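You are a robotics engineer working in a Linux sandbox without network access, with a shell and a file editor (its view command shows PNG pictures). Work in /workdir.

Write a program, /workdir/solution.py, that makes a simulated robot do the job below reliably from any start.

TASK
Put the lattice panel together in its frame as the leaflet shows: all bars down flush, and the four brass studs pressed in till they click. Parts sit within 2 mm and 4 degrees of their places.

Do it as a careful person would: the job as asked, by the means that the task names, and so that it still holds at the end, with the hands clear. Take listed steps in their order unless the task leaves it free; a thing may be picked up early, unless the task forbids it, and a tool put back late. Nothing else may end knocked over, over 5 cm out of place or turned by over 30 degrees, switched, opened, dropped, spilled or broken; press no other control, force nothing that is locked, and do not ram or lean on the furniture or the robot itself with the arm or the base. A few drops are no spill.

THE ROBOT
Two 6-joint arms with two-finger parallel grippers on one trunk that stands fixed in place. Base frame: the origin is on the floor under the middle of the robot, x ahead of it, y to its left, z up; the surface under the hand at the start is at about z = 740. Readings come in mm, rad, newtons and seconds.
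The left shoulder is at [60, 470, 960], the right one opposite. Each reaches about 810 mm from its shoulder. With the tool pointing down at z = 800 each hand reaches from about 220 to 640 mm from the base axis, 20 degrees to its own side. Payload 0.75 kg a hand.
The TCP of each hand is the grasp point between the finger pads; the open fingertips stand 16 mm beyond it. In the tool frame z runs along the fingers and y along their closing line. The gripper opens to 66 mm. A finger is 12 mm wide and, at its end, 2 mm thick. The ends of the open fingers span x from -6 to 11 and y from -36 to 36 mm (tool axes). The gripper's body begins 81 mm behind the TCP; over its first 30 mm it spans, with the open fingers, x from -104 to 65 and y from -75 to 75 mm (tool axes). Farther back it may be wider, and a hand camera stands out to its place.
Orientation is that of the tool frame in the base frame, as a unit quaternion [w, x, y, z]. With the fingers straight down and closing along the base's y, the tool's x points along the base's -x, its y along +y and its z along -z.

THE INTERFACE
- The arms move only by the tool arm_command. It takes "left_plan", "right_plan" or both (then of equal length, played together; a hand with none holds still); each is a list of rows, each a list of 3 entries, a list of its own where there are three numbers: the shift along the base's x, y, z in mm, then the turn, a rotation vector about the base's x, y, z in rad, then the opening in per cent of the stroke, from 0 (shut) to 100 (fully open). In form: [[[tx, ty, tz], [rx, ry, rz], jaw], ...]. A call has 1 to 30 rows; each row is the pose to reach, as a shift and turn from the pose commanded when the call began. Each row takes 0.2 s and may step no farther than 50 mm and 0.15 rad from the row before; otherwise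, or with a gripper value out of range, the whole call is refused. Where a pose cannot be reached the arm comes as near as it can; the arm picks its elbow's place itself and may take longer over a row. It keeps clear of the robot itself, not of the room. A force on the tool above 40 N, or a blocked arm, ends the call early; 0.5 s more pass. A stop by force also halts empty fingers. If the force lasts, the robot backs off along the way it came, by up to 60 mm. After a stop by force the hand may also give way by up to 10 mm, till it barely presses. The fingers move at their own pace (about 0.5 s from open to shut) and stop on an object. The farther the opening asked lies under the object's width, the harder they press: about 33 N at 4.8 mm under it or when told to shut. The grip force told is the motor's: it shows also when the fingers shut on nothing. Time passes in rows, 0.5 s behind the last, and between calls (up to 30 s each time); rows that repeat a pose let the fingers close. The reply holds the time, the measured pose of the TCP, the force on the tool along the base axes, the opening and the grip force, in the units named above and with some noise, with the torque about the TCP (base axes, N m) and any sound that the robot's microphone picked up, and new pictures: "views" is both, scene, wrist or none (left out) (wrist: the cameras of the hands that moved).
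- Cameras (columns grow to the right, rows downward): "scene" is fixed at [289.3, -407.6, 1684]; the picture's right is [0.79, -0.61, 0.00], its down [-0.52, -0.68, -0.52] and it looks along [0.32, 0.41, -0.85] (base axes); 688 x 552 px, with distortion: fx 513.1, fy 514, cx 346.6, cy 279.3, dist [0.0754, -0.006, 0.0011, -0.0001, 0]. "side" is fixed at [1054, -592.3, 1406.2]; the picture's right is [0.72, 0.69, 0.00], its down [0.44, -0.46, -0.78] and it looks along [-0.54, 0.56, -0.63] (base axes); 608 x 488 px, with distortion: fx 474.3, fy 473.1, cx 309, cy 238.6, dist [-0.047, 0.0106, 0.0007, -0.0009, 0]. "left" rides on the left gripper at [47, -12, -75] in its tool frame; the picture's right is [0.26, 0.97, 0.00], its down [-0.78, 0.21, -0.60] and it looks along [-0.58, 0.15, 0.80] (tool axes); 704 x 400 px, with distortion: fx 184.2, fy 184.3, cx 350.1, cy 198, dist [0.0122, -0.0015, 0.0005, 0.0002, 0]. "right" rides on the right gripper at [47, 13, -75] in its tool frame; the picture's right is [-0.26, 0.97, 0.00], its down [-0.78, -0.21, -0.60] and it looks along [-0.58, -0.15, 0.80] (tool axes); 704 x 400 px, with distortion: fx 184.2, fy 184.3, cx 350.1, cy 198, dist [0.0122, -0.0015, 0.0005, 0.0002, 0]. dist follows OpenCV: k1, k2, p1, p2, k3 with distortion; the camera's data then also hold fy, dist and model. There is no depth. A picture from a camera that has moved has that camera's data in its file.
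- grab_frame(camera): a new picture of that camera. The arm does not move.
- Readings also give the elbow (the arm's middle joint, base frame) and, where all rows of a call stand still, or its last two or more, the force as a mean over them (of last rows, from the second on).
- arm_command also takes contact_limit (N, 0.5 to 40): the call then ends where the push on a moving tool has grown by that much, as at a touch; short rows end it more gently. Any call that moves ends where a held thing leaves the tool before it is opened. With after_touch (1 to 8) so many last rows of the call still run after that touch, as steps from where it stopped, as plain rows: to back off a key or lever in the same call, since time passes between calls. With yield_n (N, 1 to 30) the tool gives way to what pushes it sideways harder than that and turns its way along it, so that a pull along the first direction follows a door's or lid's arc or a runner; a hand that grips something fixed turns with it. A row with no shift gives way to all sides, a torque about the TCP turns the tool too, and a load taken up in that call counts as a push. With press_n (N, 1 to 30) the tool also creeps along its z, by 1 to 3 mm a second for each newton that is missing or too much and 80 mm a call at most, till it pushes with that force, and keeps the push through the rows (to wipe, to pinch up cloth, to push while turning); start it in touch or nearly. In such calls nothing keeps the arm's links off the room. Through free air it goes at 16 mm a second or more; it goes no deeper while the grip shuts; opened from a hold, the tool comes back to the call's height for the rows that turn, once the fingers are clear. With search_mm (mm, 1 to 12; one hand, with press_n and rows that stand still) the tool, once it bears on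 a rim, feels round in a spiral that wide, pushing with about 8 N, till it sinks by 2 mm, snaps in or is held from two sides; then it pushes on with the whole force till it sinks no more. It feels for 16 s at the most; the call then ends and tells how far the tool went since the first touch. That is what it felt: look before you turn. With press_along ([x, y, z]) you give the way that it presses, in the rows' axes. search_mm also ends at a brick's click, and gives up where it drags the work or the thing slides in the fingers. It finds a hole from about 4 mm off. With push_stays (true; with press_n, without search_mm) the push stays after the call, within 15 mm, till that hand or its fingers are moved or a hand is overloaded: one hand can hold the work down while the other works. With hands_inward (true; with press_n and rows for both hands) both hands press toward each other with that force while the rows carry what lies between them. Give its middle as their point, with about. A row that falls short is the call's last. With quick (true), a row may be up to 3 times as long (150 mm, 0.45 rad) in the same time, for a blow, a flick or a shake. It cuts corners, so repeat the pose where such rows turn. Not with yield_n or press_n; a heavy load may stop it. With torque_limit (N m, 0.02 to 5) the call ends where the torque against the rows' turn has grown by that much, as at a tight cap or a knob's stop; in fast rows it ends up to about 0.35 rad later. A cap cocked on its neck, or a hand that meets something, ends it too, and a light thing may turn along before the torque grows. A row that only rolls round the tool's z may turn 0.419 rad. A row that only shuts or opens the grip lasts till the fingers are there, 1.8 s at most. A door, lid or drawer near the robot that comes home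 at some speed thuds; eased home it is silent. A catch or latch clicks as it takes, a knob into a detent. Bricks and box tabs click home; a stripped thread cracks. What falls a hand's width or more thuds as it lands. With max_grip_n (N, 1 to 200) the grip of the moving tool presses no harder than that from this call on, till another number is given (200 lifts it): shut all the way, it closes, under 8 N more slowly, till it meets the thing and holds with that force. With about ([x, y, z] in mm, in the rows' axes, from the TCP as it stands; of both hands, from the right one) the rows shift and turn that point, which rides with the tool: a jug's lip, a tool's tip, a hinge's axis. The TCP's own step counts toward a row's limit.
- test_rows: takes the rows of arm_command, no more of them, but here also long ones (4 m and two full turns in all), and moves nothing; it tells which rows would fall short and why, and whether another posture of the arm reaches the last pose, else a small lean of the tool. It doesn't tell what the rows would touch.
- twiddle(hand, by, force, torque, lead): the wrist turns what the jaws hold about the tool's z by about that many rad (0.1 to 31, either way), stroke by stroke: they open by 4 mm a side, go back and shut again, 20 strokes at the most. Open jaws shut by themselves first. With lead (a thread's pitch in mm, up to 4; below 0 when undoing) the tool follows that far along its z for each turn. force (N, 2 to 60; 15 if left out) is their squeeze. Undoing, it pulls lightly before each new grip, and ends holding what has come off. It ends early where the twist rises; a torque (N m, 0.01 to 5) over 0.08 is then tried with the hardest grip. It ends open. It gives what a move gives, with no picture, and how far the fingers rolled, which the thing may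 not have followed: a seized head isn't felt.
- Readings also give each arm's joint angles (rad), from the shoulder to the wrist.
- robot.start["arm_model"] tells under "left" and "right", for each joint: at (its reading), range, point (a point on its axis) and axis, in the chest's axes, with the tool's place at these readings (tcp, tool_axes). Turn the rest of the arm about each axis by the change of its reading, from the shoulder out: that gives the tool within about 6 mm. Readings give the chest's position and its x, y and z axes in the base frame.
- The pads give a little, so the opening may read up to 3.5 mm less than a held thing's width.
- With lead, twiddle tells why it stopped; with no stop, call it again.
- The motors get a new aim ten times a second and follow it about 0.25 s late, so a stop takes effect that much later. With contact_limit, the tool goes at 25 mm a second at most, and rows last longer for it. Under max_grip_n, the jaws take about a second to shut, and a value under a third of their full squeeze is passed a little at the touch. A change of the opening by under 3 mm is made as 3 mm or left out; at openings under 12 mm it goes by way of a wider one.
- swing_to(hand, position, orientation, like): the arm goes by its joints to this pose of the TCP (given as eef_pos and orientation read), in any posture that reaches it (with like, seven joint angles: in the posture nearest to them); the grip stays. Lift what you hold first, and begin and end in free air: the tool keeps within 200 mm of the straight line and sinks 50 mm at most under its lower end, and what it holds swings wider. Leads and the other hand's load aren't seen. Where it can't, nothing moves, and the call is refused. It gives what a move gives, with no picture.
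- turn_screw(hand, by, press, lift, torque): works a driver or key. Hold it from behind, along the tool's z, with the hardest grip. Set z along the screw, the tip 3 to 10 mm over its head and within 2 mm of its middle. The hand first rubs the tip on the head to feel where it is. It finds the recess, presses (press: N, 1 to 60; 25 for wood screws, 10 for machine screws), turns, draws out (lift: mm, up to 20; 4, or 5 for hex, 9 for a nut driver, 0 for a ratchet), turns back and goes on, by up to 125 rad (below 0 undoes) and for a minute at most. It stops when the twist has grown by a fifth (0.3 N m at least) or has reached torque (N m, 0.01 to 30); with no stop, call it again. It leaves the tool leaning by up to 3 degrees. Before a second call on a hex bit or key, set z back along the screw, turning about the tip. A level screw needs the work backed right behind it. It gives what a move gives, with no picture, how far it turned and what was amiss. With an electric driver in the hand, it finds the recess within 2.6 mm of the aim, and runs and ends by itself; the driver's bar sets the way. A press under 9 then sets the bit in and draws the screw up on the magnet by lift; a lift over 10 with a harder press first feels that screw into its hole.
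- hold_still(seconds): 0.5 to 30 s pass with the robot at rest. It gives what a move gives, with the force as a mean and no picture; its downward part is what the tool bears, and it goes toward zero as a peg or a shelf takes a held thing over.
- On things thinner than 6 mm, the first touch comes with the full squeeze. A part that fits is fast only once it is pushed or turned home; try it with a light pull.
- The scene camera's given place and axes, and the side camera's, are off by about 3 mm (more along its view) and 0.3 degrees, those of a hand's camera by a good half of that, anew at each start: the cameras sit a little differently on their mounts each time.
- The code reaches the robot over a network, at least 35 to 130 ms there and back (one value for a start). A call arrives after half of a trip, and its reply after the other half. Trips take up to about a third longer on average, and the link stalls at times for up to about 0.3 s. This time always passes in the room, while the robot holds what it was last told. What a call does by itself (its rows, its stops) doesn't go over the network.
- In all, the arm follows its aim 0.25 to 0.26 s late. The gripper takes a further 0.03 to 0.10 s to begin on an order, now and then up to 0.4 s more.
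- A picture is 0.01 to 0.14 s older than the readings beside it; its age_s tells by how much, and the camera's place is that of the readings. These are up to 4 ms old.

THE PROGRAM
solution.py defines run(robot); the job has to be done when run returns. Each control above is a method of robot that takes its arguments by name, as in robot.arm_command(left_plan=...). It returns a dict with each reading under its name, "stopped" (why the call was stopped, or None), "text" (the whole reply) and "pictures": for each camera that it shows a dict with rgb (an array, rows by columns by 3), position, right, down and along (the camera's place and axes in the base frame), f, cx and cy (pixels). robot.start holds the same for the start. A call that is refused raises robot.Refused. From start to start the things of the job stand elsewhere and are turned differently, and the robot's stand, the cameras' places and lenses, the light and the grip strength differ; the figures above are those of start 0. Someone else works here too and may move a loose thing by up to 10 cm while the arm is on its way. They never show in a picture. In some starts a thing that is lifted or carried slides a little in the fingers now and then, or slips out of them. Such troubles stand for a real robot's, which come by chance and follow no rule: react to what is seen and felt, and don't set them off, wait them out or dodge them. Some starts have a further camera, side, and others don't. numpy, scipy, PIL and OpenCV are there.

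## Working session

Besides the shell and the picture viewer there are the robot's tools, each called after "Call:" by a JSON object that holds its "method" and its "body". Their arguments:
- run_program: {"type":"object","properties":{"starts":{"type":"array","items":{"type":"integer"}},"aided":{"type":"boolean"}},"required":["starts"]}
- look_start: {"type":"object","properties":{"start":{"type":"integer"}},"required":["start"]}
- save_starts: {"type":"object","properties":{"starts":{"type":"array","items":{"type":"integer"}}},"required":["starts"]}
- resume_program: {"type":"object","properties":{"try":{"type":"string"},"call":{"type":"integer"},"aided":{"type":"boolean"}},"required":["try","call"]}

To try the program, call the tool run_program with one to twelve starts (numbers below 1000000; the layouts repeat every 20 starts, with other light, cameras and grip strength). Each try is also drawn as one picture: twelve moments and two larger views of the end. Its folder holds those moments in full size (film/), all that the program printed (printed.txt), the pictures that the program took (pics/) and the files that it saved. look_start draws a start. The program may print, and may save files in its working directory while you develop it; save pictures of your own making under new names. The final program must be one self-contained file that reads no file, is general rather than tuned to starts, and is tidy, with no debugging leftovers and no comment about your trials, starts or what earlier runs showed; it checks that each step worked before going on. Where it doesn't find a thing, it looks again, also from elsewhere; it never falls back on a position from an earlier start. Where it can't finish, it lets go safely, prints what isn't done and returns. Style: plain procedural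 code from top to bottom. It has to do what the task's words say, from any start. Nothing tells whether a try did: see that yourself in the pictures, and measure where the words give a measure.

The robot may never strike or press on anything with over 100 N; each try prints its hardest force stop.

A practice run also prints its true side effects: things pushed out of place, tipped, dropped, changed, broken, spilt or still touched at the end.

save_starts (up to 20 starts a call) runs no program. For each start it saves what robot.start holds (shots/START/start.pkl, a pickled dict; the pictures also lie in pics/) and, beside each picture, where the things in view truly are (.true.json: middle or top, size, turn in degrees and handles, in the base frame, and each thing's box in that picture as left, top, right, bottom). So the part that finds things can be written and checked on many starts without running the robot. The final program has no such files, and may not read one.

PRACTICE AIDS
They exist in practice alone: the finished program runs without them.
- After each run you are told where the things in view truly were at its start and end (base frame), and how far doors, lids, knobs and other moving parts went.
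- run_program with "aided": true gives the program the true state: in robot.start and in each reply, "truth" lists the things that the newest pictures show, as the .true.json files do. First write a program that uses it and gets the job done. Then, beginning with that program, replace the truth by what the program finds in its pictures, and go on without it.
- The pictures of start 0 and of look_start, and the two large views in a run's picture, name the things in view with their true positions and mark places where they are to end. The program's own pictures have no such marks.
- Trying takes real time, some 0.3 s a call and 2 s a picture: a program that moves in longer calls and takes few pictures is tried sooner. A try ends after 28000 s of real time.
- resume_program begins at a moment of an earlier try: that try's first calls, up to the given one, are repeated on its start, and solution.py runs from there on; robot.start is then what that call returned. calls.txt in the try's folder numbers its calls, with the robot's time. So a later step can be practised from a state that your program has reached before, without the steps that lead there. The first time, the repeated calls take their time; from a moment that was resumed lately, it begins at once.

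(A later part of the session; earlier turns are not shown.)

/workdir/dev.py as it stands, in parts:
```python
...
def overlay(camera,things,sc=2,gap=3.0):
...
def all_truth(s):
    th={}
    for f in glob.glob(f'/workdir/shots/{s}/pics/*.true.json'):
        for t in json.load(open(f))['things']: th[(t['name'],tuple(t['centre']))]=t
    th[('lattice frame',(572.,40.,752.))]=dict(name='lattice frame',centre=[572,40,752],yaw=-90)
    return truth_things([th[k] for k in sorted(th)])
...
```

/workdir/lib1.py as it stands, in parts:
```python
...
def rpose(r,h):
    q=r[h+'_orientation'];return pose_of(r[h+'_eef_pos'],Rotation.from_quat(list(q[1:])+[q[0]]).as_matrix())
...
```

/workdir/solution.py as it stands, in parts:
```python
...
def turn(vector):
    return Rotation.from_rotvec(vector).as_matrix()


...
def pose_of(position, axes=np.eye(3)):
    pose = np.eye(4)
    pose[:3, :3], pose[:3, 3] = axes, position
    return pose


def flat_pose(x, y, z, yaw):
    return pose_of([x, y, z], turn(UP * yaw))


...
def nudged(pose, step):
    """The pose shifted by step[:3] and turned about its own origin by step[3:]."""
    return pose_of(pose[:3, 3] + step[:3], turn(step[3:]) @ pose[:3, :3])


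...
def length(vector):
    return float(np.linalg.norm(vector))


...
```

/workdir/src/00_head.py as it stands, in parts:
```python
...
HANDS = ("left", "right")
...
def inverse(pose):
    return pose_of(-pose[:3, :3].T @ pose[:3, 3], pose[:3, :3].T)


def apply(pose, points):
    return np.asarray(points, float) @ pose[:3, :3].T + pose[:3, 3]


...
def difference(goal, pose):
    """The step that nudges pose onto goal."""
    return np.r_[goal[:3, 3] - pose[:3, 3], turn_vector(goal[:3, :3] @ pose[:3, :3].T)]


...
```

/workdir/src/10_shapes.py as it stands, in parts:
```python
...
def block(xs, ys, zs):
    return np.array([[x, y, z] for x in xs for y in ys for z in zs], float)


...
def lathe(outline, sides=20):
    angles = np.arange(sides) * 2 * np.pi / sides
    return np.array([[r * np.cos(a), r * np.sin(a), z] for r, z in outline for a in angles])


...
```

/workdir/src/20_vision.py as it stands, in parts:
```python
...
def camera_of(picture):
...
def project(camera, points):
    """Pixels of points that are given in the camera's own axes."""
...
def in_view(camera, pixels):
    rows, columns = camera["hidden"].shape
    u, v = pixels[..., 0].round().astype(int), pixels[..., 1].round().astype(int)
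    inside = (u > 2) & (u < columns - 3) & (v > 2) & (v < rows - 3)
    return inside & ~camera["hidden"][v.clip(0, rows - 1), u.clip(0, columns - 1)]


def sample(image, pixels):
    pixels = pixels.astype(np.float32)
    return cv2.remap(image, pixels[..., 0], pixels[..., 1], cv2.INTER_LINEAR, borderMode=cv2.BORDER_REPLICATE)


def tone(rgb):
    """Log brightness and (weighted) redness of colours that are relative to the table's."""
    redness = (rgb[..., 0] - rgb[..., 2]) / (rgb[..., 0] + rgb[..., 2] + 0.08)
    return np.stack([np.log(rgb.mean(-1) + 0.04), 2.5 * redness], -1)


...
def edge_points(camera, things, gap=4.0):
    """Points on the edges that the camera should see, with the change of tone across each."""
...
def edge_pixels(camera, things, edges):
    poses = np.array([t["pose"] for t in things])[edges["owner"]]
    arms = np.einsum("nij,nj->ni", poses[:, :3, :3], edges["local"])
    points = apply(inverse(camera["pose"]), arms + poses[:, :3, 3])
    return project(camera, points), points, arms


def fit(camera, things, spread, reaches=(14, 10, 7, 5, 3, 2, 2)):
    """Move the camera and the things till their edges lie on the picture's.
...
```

View /workdir/pics/a.png

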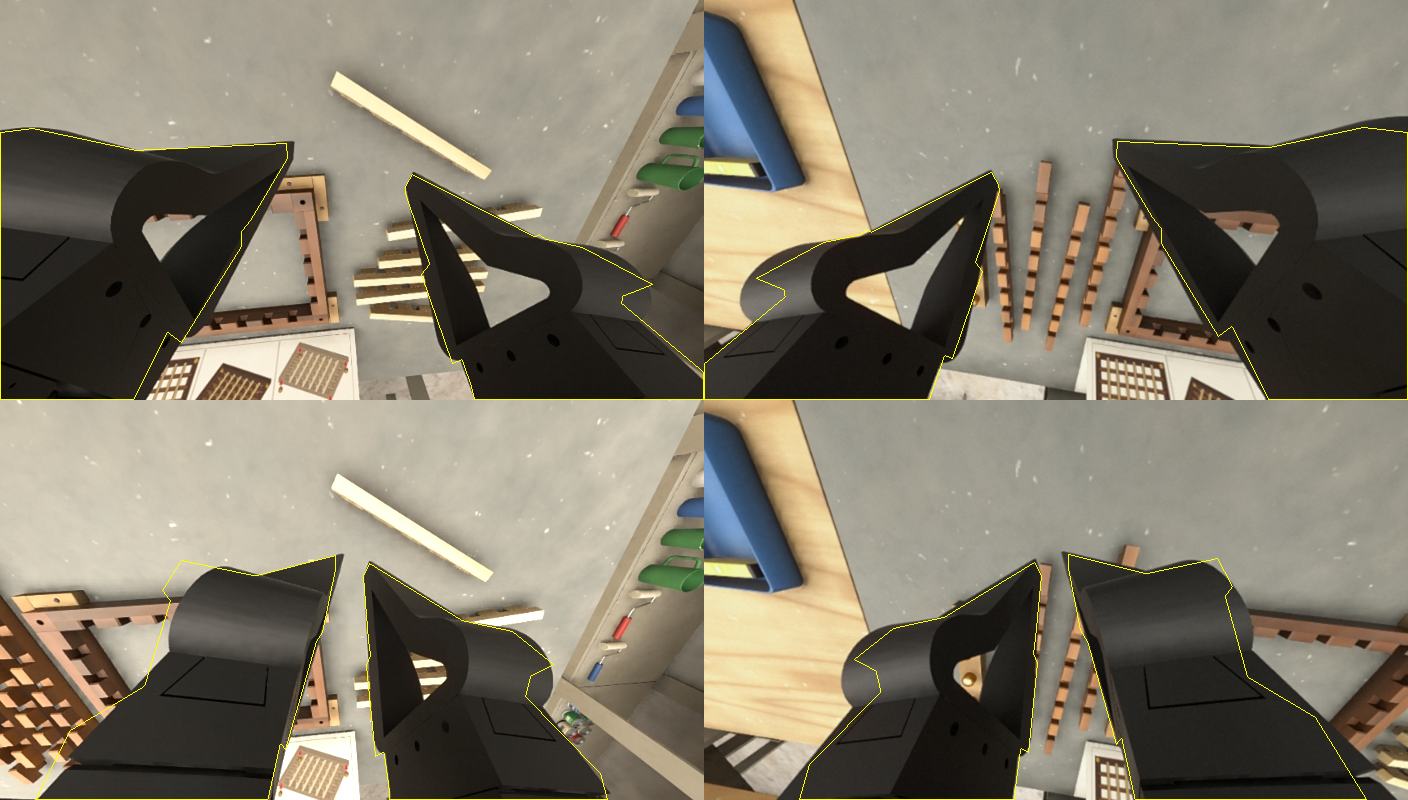

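```bash
cd /workdir; python3 - <<'E'
s=open('src/20_vision.py').read()
s=s.replace('''def sample(image''','''def hide(camera, points, margin):
    """Mark the outline of a convex thing as hiding what lies behind it."""
    points = apply(inverse(camera["pose"]), points)
    points = points[points[:, 2] > 3]
    if len(points) > 2:
        mask = np.zeros(camera["hidden"].shape, np.uint8)
        outline = cv2.convexHull(project(camera, points).round().astype(np.int32))
        cv2.fillConvexPoly(mask, outline, 1)
        cv2.polylines(mask, [outline], True, 1, 2 * margin)
        camera["hidden"] |= mask > 0


def hide_fingers(camera, tool, opening):
    for piece in FINGER:
        for side in (1, -1):
            hide(camera, apply(tool, (piece + [0, opening / 2, 0]) * [1, side, 1]), 4)


def sample(image''')
open('src/20_vision.py','w').write(s)
s=open('src/10_shapes.py').read()
s=s.rstrip()+'''

# One shut finger in the tool's axes: blade, knuckle and root.
FINGER = [np.vstack([block((-4, 7), (0, 2), (17,)), block((-23, 22), (6, 26), (-52,))]),
          lathe([(12, 6), (12, 26)], 12)[:, [0, 2, 1]] + [15, 0, -47],
          block((-22, 20), (6, 25), (-50, -68, -81))]


'''
open('src/10_shapes.py','w').write(s)
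E
cat > an6.py <<'E'
from dev import *
exec(open('lib1.py').read())
np.set_printoptions(precision=2)
ims=[]
for s in range(20):
    d=pickle.load(open(f'shots/{s}/start.pkl','rb'));line=''
    for h in HANDS:
        c=camera_of(d['pictures'][h]);T=rpose(d,h);hide_fingers(c,T,66);P0=c['pose'].copy();th=all_truth(s)
        fit(c,th,np.diag([5,5,5,.06,.06,.06]),(30,24,18,14,10,7,5,3,2,2))
        e=difference(c['pose']@inverse(P0)@T,T);line+=' %s %s %.2f'%(e[:3].round(1),np.degrees(e[3:]).round(1),c['match'])
        if s==3: ims.append(overlay(c,th,1))
    print(s,line)
L=pickle.load(open('runs/005_start1/log.pkl','rb'))
for e in [e for e in L['log'] if e['tag']=='jaw'][3::5]:
    h=e['h'];c=camera_of(e['r']['pictures'][h]);hide_fingers(c,rpose(e['r'],h),14);ims.append(overlay(c,all_truth(1),1))
cv2.imwrite('pics/a.png',np.vstack([np.hstack(ims[:2]),np.hstack(ims[2:])]))
L=pickle.load(open('runs/004_start0/log.pkl','rb'))
print([t for e in L['log'] for t in e['r'].get('truth',[]) if t['name']=='leaflet'][:1])
E
python3 an6.py
```

```text
0  [-0.6  3.7  1.6] [-0.  -0.4  0.1] 0.77 [ 2.   2.6 -2. ] [-0.3 -0.2 -0.2] 0.85
1  [-1.5 -2.2  3.5] [-1.3  0.3  2.6] 0.79 [ 1.4 -0.8 -1.5] [-0.9 -0.2 -0.6] 0.86
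2  [ 4.6  5.3 -0.3] [ 2.  -0.7  1.2] 0.77 [-0.3 -1.3  0.1] [-0.4  0.2 -1.2] 0.95
3  [-2.4 -4.   2.5] [ 1.6 -3.6 -2.5] 0.82 [1.5 1.5 1.4] [-0.9 -2.2 -4.6] 0.74
4  [ 1.5 10.5  4.8] [-0.2  5.   3. ] 0.77 [ 0.1  1.9 -0.9] [ 0.3 -0.8 -0.5] 0.88
5  [2.5 4.3 0.6] [ 1.5 -0.2 -1.6] 0.80 [ 0.1 -4.6  3.4] [ 0.2  2.  -4.1] 0.84
6  [0.9 4.9 0.7] [ 0.3  3.  -3.8] 0.84 [-1.7  1.3 -1.1] [1.6 1.5 1.7] 0.83
7  [ 0.4 -2.4  0.5] [-0.3  0.3 -5.5] 0.77 [ 4.9 -5.3 -2.7] [-2.   1.6  1.8] 0.82
8  [1.9 3.1 1.5] [ 2.3 -1.8 -0.1] 0.74 [ 0.1 -5.2  2.2] [-0.8 -1.2 -1.1] 0.30
9  [-2.9 -0.   2.1] [-1.7  0.   1.3] 0.71 [-2.   2.2  3.1] [ 1.5 -0.2  0.5] 0.84
10  [ 3.7  2.8 -3.9] [ 1.3 -2.5  2.4] 0.72 [-2.2 -2.3  1.5] [ 1.7  1.5 -0.2] 0.53
11  [1.1 2.2 4. ] [ 0.1 -0.4 -2. ] 0.83 [ 0.6 -4.2  5.4] [ 0.8  2.  -0.1] 0.79
12  [-2.8 -2.8  2. ] [-3.2  0.4  2. ] 0.79 [ 3.5  1.7 -4. ] [-2.9 -3.5 -0.5] 0.85
13  [2.2 4.6 1.7] [ 1.8 -0.3 -1.6] 0.83 [ 3.5 -3.1 -2.5] [-2.5 -1.3 -1.7] 0.83
14  [-0.4 -1.3  3. ] [-1.2 -0.1  0.7] 0.78 [-3.3 -0.8 -1.2] [-1.8  2.3  1.4] 0.68
15  [ 5.7  2.5 -2.4] [ 2.4 -3.  -1.9] 0.73 [ 1.9  1.9 -1.8] [-2.  -2.9  4.6] 0.87
16  [ 0.1 -4.4 -1.3] [-0.7  1.2  1. ] 0.82 [ 2.5 -3.1  1. ] [-0.1  1.  -1.4] 0.77
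17  [-0.3  5.5 12.4] [ 1.9 -0.2 -1.9] 0.34 [2.6 0.1 1. ] [-2.2 -2.2  4.8] 0.79
18  [ 1.  -4.8  1.5] [-1.  -2.5 -1.8] 0.74 [-0.7  3.7 -4.5] [ 0.8 -2.4 -0.4] 0.78
19  [-3.4 -3.4  2. ] [-1.7  0.4  0.4] 0.84 [ 3.3 -0.9  2.5] [-1.8 -1.9  1.2] 0.25
[{'name': 'leaflet', 'centre': [835.0, 75.0, 873.0], 'size': [420.0, 193.0, 265.0], 'yaw': -88.0, 'tilt': 0, 'foot_top_z': [740.0, 1005.0]}]
```

View /workdir/pics/a.png

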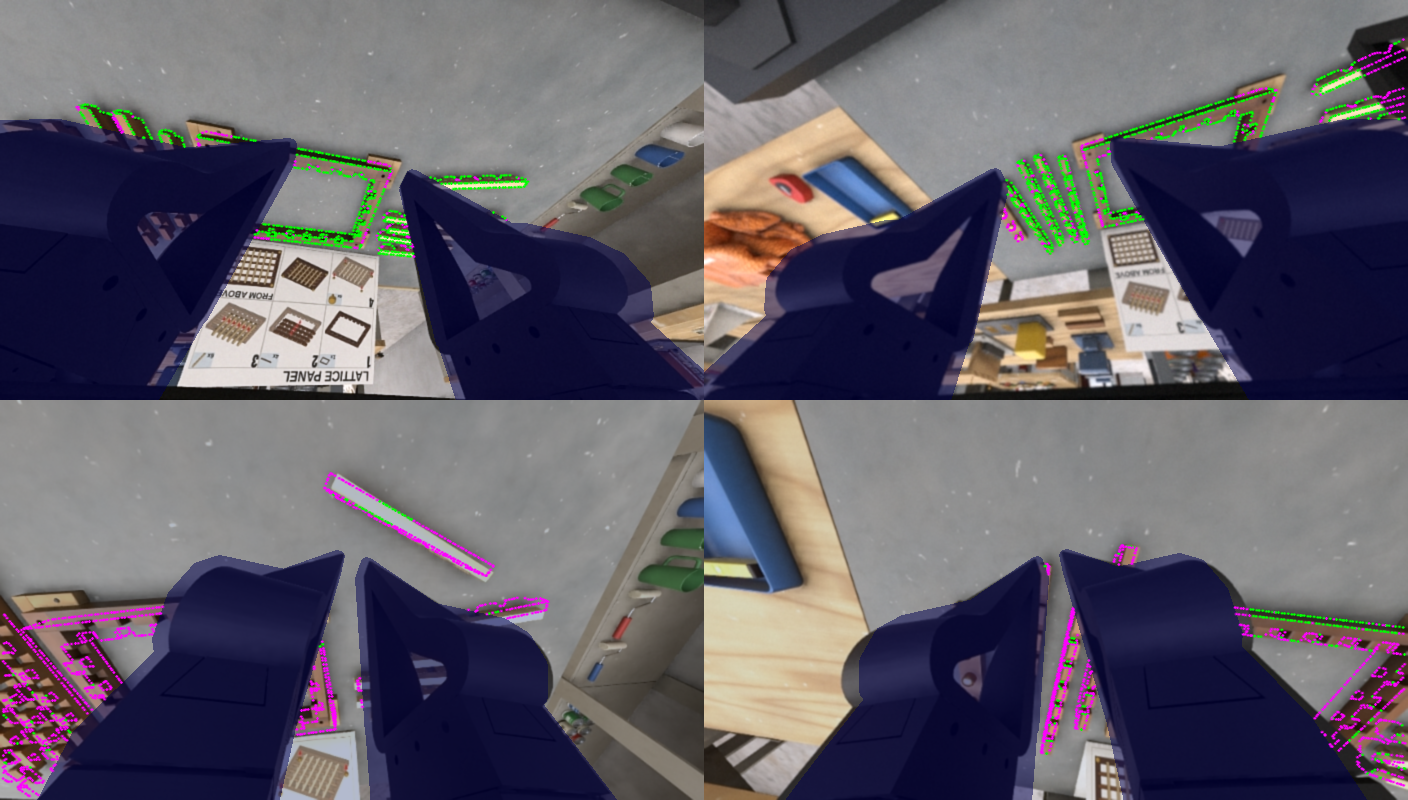

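```bash
cd /workdir; cat >> src/20_vision.py <<'E'
def best_steps(camera, things, mover, spread, count=3):
    """Nudges of the camera or of one thing, out of many within the spread, that suit the picture best."""
    edges = edge_points(camera, things, 6.0)
    mine = np.flatnonzero([mover is things[i] or (mover is camera and not things[i].get("held")) for i in edges["owner"]])
    if len(mine) < 8:
        return [np.zeros(6)]
    edges = {key: edges[key][mine[::1 + len(mine) // 260]] for key in ("owner", "local", "across", "step")}
    _, points, arms = edge_pixels(camera, things, edges)
    axes, dice = camera["pose"][:3, :3], np.random.default_rng(0)
    levers = points @ axes.T if mover is camera else arms
    tones, wanted = tone(camera["image"]), edges["step"] / (edges["step"] ** 2).sum(1)[:, None]
    tries = dice.normal(size=(2400, spread.shape[1]))
    for blur, scatter in ((2.5, 0.3), (2.0, 0.15), (1.3, 0.07), (1.0, 0.0)):
        steps = tries @ spread.T * (-1 if mover is camera else 1)
        moved = points + (steps[:, None, :3] + np.cross(steps[:, None, 3:], levers)) @ axes
        pixels, soft = project(camera, moved), cv2.GaussianBlur(tones, (0, 0), blur)
        change = sample(soft, pixels + 1.3 * blur * edges["across"]) - sample(soft, pixels - 1.3 * blur * edges["across"])
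        scores = np.where(in_view(camera, pixels), (change * wanted).sum(2).clip(-0.2, 0.6), 0.1).mean(1)
        tries = tries[np.argsort(0.002 * (tries ** 2).sum(1) - scores)]
        if scatter:
            tries = np.repeat(tries[:50], 20, axis=0) + scatter * dice.normal(size=(1000, spread.shape[1]))
    chosen = [tries[0]]
    for candidate in tries[:500]:
        if len(chosen) < count and min(length(candidate - c) for c in chosen) > 0.8:
            chosen.append(candidate)
    return [spread @ c for c in chosen]


E
cat > src/30_arms.py <<'E'
# ---------------------------------------------------------------- the arms

STROKE = 66.0
FRICTION = np.array([4.5, 12.0, 7.0, 2.0, 2.0, 4.0]) * 1e-3    # how far an aim must lead its joint to move it
SAG = np.array([0.0, 5.0, 3.2, 2.0, 2.0, 0.0]) * 1e-5         # rad for each mm of lever


def arm_of(robot, hand):
    model, chest = robot.start["arm_model"][hand], np.array(robot.start["chest position"])
    used = np.flatnonzero(np.any(model["axis"], axis=1))
    axes = np.array(model["axis"])[used]
    arm = {"robot": robot, "hand": hand, "side": 1 if hand == "left" else -1, "used": used,
           "at": np.array(model["at"])[used], "range": np.array(model["range"])[used],
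           "axes": axes / np.linalg.norm(axes, axis=1)[:, None], "points": np.array(model["point"])[used] + chest,
           "tool": pose_of(model["tcp"] + chest, Rotation.from_matrix(np.transpose(model["tool_axes"])).as_matrix()),
           "opening": STROKE, "lag": np.zeros(6), "error": np.zeros(6), "errors": [], "held": None}
    arm["aim"], arm["joints"] = arm["at"].copy(), arm["at"].copy()
    take_reading(arm, robot.start)
    return arm


def forward(arm, joints):
    """The tool's pose, and each joint's axis and place."""
    pose, axes, places = np.eye(4), np.zeros((6, 3)), np.zeros((6, 3))
    for i, spin in enumerate(turn(arm["axes"] * (joints - arm["at"])[:, None])):
        point = arm["points"][i]
        axes[i], places[i] = pose[:3, :3] @ arm["axes"][i], apply(pose, point)
        pose = pose @ pose_of(point - spin @ point, spin)
    return pose @ arm["tool"], axes, places


def jacobian_of(arm, joints):
    pose, axes, places = forward(arm, joints)
    return pose, np.vstack([np.cross(axes, pose[:3, 3] - places).T, axes.T])


def solve(arm, pose):
    """Joint angles for a pose as the motors read it, elbow up; None if it is out of reach."""
    shoulder, elbow, wrist = arm["points"][[1, 2, 4]]
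    upper, lower = length(elbow - shoulder), length(wrist - elbow)
    ray = pose[:3, 3] - pose[:3, 2] * length(arm["tool"][:3, 3] - wrist) - shoulder
    if not 200 < length(ray) < upper + lower - 2:
        return None
    joints = arm["at"].copy()
    for i, span in enumerate((wrist - shoulder, ray)):
        sign, reach = 2 * i - 1, length(span)
        rise = np.arcsin(span[2] / reach) + np.arccos((upper ** 2 + reach ** 2 - lower ** 2) / (2 * upper * reach))
        bend = np.arccos((reach ** 2 - upper ** 2 - lower ** 2) / (2 * upper * lower))
        joints[:3] += sign * np.array([np.arctan2(span[1], span[0]) * arm["axes"][0, 2], -rise, bend])
    joints[3:] = 0
    rest = forward(arm, joints)[0][:3, :3].T @ pose[:3, :3]
    joints[3:] = np.arctan2(rest[1, 2], rest[0, 2]), np.arccos(rest[2, 2].clip(-1, 1)), np.arctan2(rest[2, 1], -rest[2, 0])
    for _ in range(2):
        reached, jacobian = jacobian_of(arm, joints)
        joints += np.linalg.solve(jacobian.T @ jacobian + 1e-6 * np.eye(6), jacobian.T @ difference(pose, reached))
    inside = np.all((joints > arm["range"][:, 0] + 0.04) & (joints < arm["range"][:, 1] - 0.04))
    return joints if inside else None


def sag(arm, joints):
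    """How far each joint comes to rest beyond its aim."""
    pose, axes, places = forward(arm, joints)
    weight_at = 0.75 * places[4] + 0.25 * pose[:3, 3]
    return -SAG * np.cross(axes, weight_at - places)[:, 2] + arm["lag"]


def take_reading(arm, reply):
    w, x, y, z = reply[arm["hand"] + "_orientation"]
    arm["read"] = pose_of(reply[arm["hand"] + "_eef_pos"], Rotation.from_quat([x, y, z, w]).as_matrix())
    joints = np.array(reply[arm["hand"] + "_joint angles"])[arm["used"]]
    pose, jacobian = jacobian_of(arm, joints)
    weights = np.array([3.0, 3.0, 3.0, 800.0, 800.0, 800.0])
    jacobian = jacobian * weights[:, None]
    arm["joints"] = joints + np.linalg.solve(jacobian.T @ jacobian + 1e6 * np.eye(6), jacobian.T @ (weights * difference(arm["read"], pose)))
    arm["gap"], arm["reply"] = reply[arm["hand"] + "_opening"], reply


def tool_pose(arm):
    """Where the tool truly is: the reading, put right by what its camera last saw."""
    return nudged(arm["read"], arm["error"])


def send(arm, aims, opening=None, **options):
    """Play joint aims, one a row."""
    start = forward(arm, arm["aim"])[0]
    arm["opening"] = arm["opening"] if opening is None else opening
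    steps = [difference(forward(arm, aim)[0], start) for aim in aims]
    rows = [[s[:3].tolist(), s[3:].tolist(), 100 * arm["opening"] / STROKE] for s in steps]
    reply = arm["robot"].arm_command(**{arm["hand"] + "_plan": rows}, **options)
    take_reading(arm, reply)
    arm["aim"] = arm["joints"] - sag(arm, arm["joints"]) if reply["stopped"] else aims[-1].copy()
    return reply


def drive(arm, path, speed=40.0, opening=None):
    """Take the joints along a path, leading each by its friction, and end with that lead taken off."""
    aims, here = [], arm["joints"]
    for goal in path:
        way = goal - here
        marks = [forward(arm, here + way * s)[0] for s in np.linspace(0, 1, 5)]
        step = 4 * np.max([np.abs(difference(a, b)) for a, b in zip(marks, marks[1:])], axis=0)
        count = int(np.ceil(max(length(step[:3]) / speed, length(step[3:]) / 0.125, 0.01)))
        lead = FRICTION * (way / (0.25 * FRICTION)).clip(-1, 1)
        aims += [here + way * (k + 1) / count for k in range(count)]
        aims[-count:] = [q - sag(arm, q) + lead for q in aims[-count:]]
        here = goal
    aims += [aims[-1], here - sag(arm, here)]
    for first in range(0, len(aims), 30):
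        reply = send(arm, aims[first:first + 30], opening)
        if reply["stopped"]:
            break
    return reply


E
cat > devtail.py <<'E'
import pickle as _pickle, time as _time
np.set_printoptions(linewidth=220,suppress=True,precision=2)
def tr(*a):
    with open('trace.txt','a') as f: print(*a,file=f)
class Rec:
    def __init__(s,robot): s.r=robot;s.start=robot.start;s.Refused=robot.Refused;s.log=[];s.tag=''
    def __getattr__(s,n):
        def f(**k):
            r=getattr(s.r,n)(**k);s.log.append(dict(call=n,args=k,r=r,tag=s.tag));return r
        return f
    def save(s): _pickle.dump(dict(start=s.start,log=s.log),open('log.pkl','wb'))
def tool(p,yaw,lean,roll=0):
    d=np.radians
    return pose_of(p,turn([0,0,d(yaw)])@turn([d(roll),0,0])@turn([0,-d(lean),0])@np.diag([-1.,1,-1]))
def truth_things(L):
    out=[]
    for t in L:
        k={'long teak bar':'long','short ash bar':'short','brass stud':'stud','lattice frame':'frame'}.get(t['name'])
        if k:
            c=list(t['centre']); 
            if k=='stud': c[2]+=14-HEAD_HEIGHT
            out.append(dict(kind=k,pose=flat_pose(*c,np.radians(t['yaw']))))
    return out
E
cat > exp4.py <<'E'
POSES={'right':[([450,-250,880],20,10),([520,-380,815],0,20),([610,-380,815],0,35),([660,-380,815],0,35),([600,-320,815],0,35),([600,-270,815],0,35),([600,-220,815],0,35),([600,-220,800],0,35),([560,-180,815],0,25),([660,-180,815],0,35),
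  ([461,-113,815],40,20),([461,-113,795],40,20),([461,-113,795],40,35),([683,-113,815],30,42),([683,-113,795],30,42),([572,-65,815],0,28),([530,-23,815],0,28),([509,-44,815],90,25),([509,-44,795],90,25),([551,-44,815],90,38),([551,-44,795],90,38),([380,-44,815],90,30),([400,-300,900],0,0)],
 'left':[([450,250,880],-20,10),([400,420,815],-90,25),([500,420,815],-90,25),([600,420,815],-90,25),([700,380,815],-45,30),([572,145,815],0,20),([572,145,795],0,20),([572,103,815],0,20),([572,61,815],0,30),([530,19,815],0,30),([530,19,795],0,30),
  ([461,193,815],-35,20),([461,193,795],-35,20),([683,193,815],-25,35),([683,193,795],-25,35),([461,-113,815],-55,40),([461,-113,795],-55,40),([551,124,815],-90,25),([593,124,815],-90,35),([593,124,795],-90,35),([380,124,815],-90,30),([400,300,900],0,0)]}
def run(robot):
    robot=Rec(robot)
    try:
        for h in ('right','left'):
            a=arm_of(robot,h)
            for p in POSES[h]:
                T=tool(*p);q=solve(a,T)
                if q is None: tr('unreachable',p);continue
                robot.tag='go';drive(a,[q],opening=14)
                tr(h,p,'q',q,'dq',((a['joints']-q)*1000).round(),difference(a['read'],T)[:3],a['reply'][h+'_contact_force'])
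                robot.log[-1].update(goal=q,aim=a['aim'].copy())
                robot.tag='look';robot.grab_frame(camera=h);robot.log[-1].update(read=a['read'],joints=a['joints'],h=h)
    finally: robot.save()
E
cat src/[0-3]*.py devtail.py exp4.py > solution.py; python3 - <<'E'
from dev import *
exec(open('devtail.py').read());exec(open('exp4.py').read())
class R: start=pickle.load(open('shots/15/start.pkl','rb'))
for h in HANDS:
    a=arm_of(R,h)
    for p in POSES[h]:
        T=tool(*p);q=solve(a,T)
        if q is None or q[4]<.35 or q[2]<.55 or np.abs(difference(forward(a,q)[0],T)).max()>1e-3: print(h,p,q, None if q is None else np.abs(difference(forward(a,q)[0],T)).max())
    print(sag(a,q),sag(a,solve(a,tool([520,50*a['side'],835],-50*a['side'],15))))
E
```

```text
left ([450, 250, 880], -20, 10) [ 0.53  0.33  1.76 -0.04  0.88  0.2 ] 0.0111197773285312
left ([400, 420, 815], -90, 25) None None
left ([500, 420, 815], -90, 25) None None
left ([600, 420, 815], -90, 25) None None
left ([700, 380, 815], -45, 30) None None
left ([572, 145, 815], 0, 20) [ 0.64  0.82  1.13 -0.41  0.91  0.93] 18.42660697181907
left ([572, 145, 795], 0, 20) [ 0.64  0.85  1.14 -0.46  0.87  0.98] 20.66682256388367
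left ([572, 103, 815], 0, 20) [ 0.7   0.88  1.   -0.5   0.98  1.07] 29.594908167718017
left ([572, 61, 815], 0, 30) [ 0.84  0.75  1.26  2.71  0.64 -2.02] 229.26525644953722
left ([530, 19, 815], 0, 30) [ 1.04  0.67  1.36  1.92  0.54 -1.06] 211.25471728345713
left ([530, 19, 795], 0, 30) [ 1.03  0.71  1.36  1.85  0.49 -0.98] 202.82004728573622
left ([551, 124, 815], -90, 25) [ 0.34  0.58  1.45 -2.61  0.61  1.57] 244.47033317858904
left ([593, 124, 815], -90, 35) [ 2.35  0.78  1.41  0.43 -0.08  0.82] 998.3603159326179
left ([593, 124, 795], -90, 35) [ 2.43  0.96  1.4   0.52 -0.31  0.81] 1017.9190735053927
left ([380, 124, 815], -90, 30) [ 0.56  0.41  1.96 -2.39 -0.21  1.57] 86.77562384381702
[ 0.    0.02  0.01  0.   -0.    0.  ] [ 0.    0.03  0.01 -0.    0.    0.  ]
right ([610, -380, 815], 0, 35) [ 0.2   0.6   1.69 -0.43  0.28  0.58] 1.693933882052079e-11
right ([600, -320, 815], 0, 35) [ 0.34  0.61  1.66 -0.59  0.35  0.85] 2.2509993868879974e-11
right ([461, -113, 795], 40, 35) [ 0.74  0.59  1.79 -0.14  0.15  0.17] 4.787806897407943e-12
[ 0.    0.02  0.01 -0.   -0.    0.  ] [ 0.    0.03  0.01 -0.    0.    0.  ]
```

```bash
cd /workdir; ls; cat src/00_head.py src/10_shapes.py
```

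```text
an1.py
an2.py
an3.py
an4.py
an5.py
an6.py
crop.py
dev.py
devtail.py
exp1.py
exp2.py
exp3.py
exp4.py
kin.py
lib0.py
lib1.py
mont.py
pics
runs
shots
solution.py
src
stair.npy
start0
summ.py
"""Assemble the lattice panel: long bars, short bars, then the four studs.

Lengths are in mm, angles in rad unless a name or comment says degrees. A pose is
a 4 x 4 matrix in the base frame.
"""
import cv2
import numpy as np
from scipy.spatial import ConvexHull
from scipy.spatial.transform import Rotation

HANDS = ("left", "right")
UP = np.array([0.0, 0.0, 1.0])


# ---------------------------------------------------------------- poses

def turn(vector):
    return Rotation.from_rotvec(vector).as_matrix()


def turn_vector(matrix):
    return Rotation.from_matrix(matrix).as_rotvec()


def pose_of(position, axes=np.eye(3)):
    pose = np.eye(4)
    pose[:3, :3], pose[:3, 3] = axes, position
    return pose


def flat_pose(x, y, z, yaw):
    return pose_of([x, y, z], turn(UP * yaw))


def inverse(pose):
    return pose_of(-pose[:3, :3].T @ pose[:3, 3], pose[:3, :3].T)


def apply(pose, points):
    return np.asarray(points, float) @ pose[:3, :3].T + pose[:3, 3]


def nudged(pose, step):
    """The pose shifted by step[:3] and turned about its own origin by step[3:]."""
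    return pose_of(pose[:3, 3] + step[:3], turn(step[3:]) @ pose[:3, :3])


def difference(goal, pose):
    """The step that nudges pose onto goal."""
    return np.r_[goal[:3, 3] - pose[:3, 3], turn_vector(goal[:3, :3] @ pose[:3, :3].T)]


def yaw_of(pose):
    return np.arctan2(pose[1, 0], pose[0, 0])


def length(vector):
    return float(np.linalg.norm(vector))


# ---------------------------------------------------------------- the parts

TABLE_Z = 740.0
PITCH = 42.0                    # from one bar of the lattice to the next
HEIGHT, WIDTH = 24.0, 14.0      # section of a bar
NOTCH, CHAMFER = 15.0, 2.0
RAIL, TENON = 26.0, 12.0
LONG_PLACES = PITCH * (np.arange(4) - 1.5)
SHORT_PLACES = PITCH * (np.arange(6) - 2.5)
INNER = np.array([140.0, 98.0])     # half the frame's opening
HEAD_RADIUS, HEAD_HEIGHT, PIN_RADIUS, PIN_LENGTH = 10.5, 10.0, 3.0, 18.0

# Brightness of an upturned face against the table's, and how far the colour leans to red.
LOOKS = {"table": (1.0, 0.0), "frame": (0.8, 0.3), "teak": (1.0, 0.38), "ash": (1.7, 0.2),
         "brass": (1.0, 0.65), "pine": (1.2, 0.3)}


def block(xs, ys, zs):
    return np.array([[x, y, z] for x in xs for y in ys for z in zs], float)


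def tooth(x0, x1, ys, root, tip, chamfers=(CHAMFER, CHAMFER)):
    """A block between two notches; the edges of its tip that face them are chamfered."""
    back = np.sign(root - tip)
    outline = [(x0, root), (x1, root), (x0, tip + back * chamfers[0]), (x0 + chamfers[0], tip),
               (x1, tip + back * chamfers[1]), (x1 - chamfers[1], tip)]
    return np.array([[x, y, z] for x, z in outline for y in ys], float)


def teeth(places, end, ys, root, tip, end_chamfer=0.0):
    starts, stops = np.r_[-end, places + NOTCH / 2], np.r_[places - NOTCH / 2, end]
    return [tooth(a, b, ys, root, tip, (end_chamfer if a == -end else CHAMFER, end_chamfer if b == end else CHAMFER))
            for a, b in zip(starts, stops)]


def lathe(outline, sides=20):
    angles = np.arange(sides) * 2 * np.pi / sides
    return np.array([[r * np.cos(a), r * np.sin(a), z] for r, z in outline for a in angles])


def shape_of(pieces, look, spacing=1.5):
    """A union of convex pieces: their planes for ray casting, and points along their edges."""
    planes, edges = [], []
    for corners in pieces:
        hull = ConvexHull(corners)
        planes.append(np.unique(hull.equations.round(6), axis=0))
        for i, neighbours in enumerate(hull.neighbors):
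            for k, j in enumerate(neighbours):
                n, m = hull.equations[i, :3], hull.equations[j, :3]
                if i < j and n @ m < 0.9999:
                    a, b = corners[np.delete(hull.simplices[i], k)]
                    count = max(1, int(length(b - a) / spacing))
                    edges += [np.r_[a + (b - a) * (s + 0.5) / count, (b - a) / length(b - a), n, m, length(b - a) / count]
                              for s in range(count)]
    most = max(len(p) for p in planes)
    edges = np.array(edges)
    return {"planes": np.array([np.resize(p, (most, 4)) for p in planes]), "look": look,
            "low": np.array([p.min(0) for p in pieces]), "high": np.array([p.max(0) for p in pieces]),
            "points": edges[:, :3], "tangents": edges[:, 3:6], "faces": edges[:, 6:12].reshape(-1, 2, 3),
            "spans": edges[:, 12], "lottery": np.arange(len(edges)) * 0.618034 % 1}


def frame_shape():
    """The frame's x runs along the long bars; its origin is at half its height."""
    pieces, h = [], HEIGHT / 2
    for axis, places in ((0, SHORT_PLACES), (1, LONG_PLACES)):
        along, out = INNER[axis], INNER[1 - axis]
        ends = (-along - RAIL * (axis == 0), along + RAIL * (axis == 0))
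        rail = [block(ends, (out + TENON + 0.5, out + RAIL), (-h, h)), block(ends, (out, out + TENON + 0.5), (-h, 0))]
        rail += teeth(places, ends[1], (out, out + TENON + 0.5), 0, h)
        for side in (1, -1):
            pieces += [(p * [1, side, 1])[:, [axis, 1 - axis, 2]] for p in rail]
    return shape_of(pieces, "frame")


def long_bar_shape():
    ys, h = (-WIDTH / 2, WIDTH / 2), HEIGHT / 2
    return shape_of([tooth(0.5 - INNER[0], INNER[0] - 0.5, ys, 0, -h)] + teeth(SHORT_PLACES, INNER[0] + TENON, ys, 0, h), "teak")


def short_bar_shape():
    ys, h, end = (-WIDTH / 2, WIDTH / 2), HEIGHT / 2, INNER[1] + TENON
    return shape_of([block((-end, end), ys, (0, h))] + teeth(LONG_PLACES, INNER[1] - 0.5, ys, 0, -h, CHAMFER), "ash")


def stud_shape():
    """The stud's origin is the middle of its head's underside."""
    head = lathe([(HEAD_RADIUS, 0), (HEAD_RADIUS, HEAD_HEIGHT - 3), (HEAD_RADIUS - 3, HEAD_HEIGHT)])
    pin = lathe([(PIN_RADIUS, 0), (PIN_RADIUS, 2 - PIN_LENGTH), (PIN_RADIUS - 1, -PIN_LENGTH)])
    return shape_of([head, pin], "brass", 0.8)


SHAPES = {"frame": frame_shape(), "long": long_bar_shape(), "short": short_bar_shape(), "stud": stud_shape()}

# One shut finger in the tool's axes: blade, knuckle and root.
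FINGER = [np.vstack([block((-4, 7), (0, 2), (17,)), block((-23, 22), (6, 26), (-52,))]),
          lathe([(12, 6), (12, 26)], 12)[:, [0, 2, 1]] + [15, 0, -47],
          block((-22, 20), (6, 25), (-50, -68, -81))]
```

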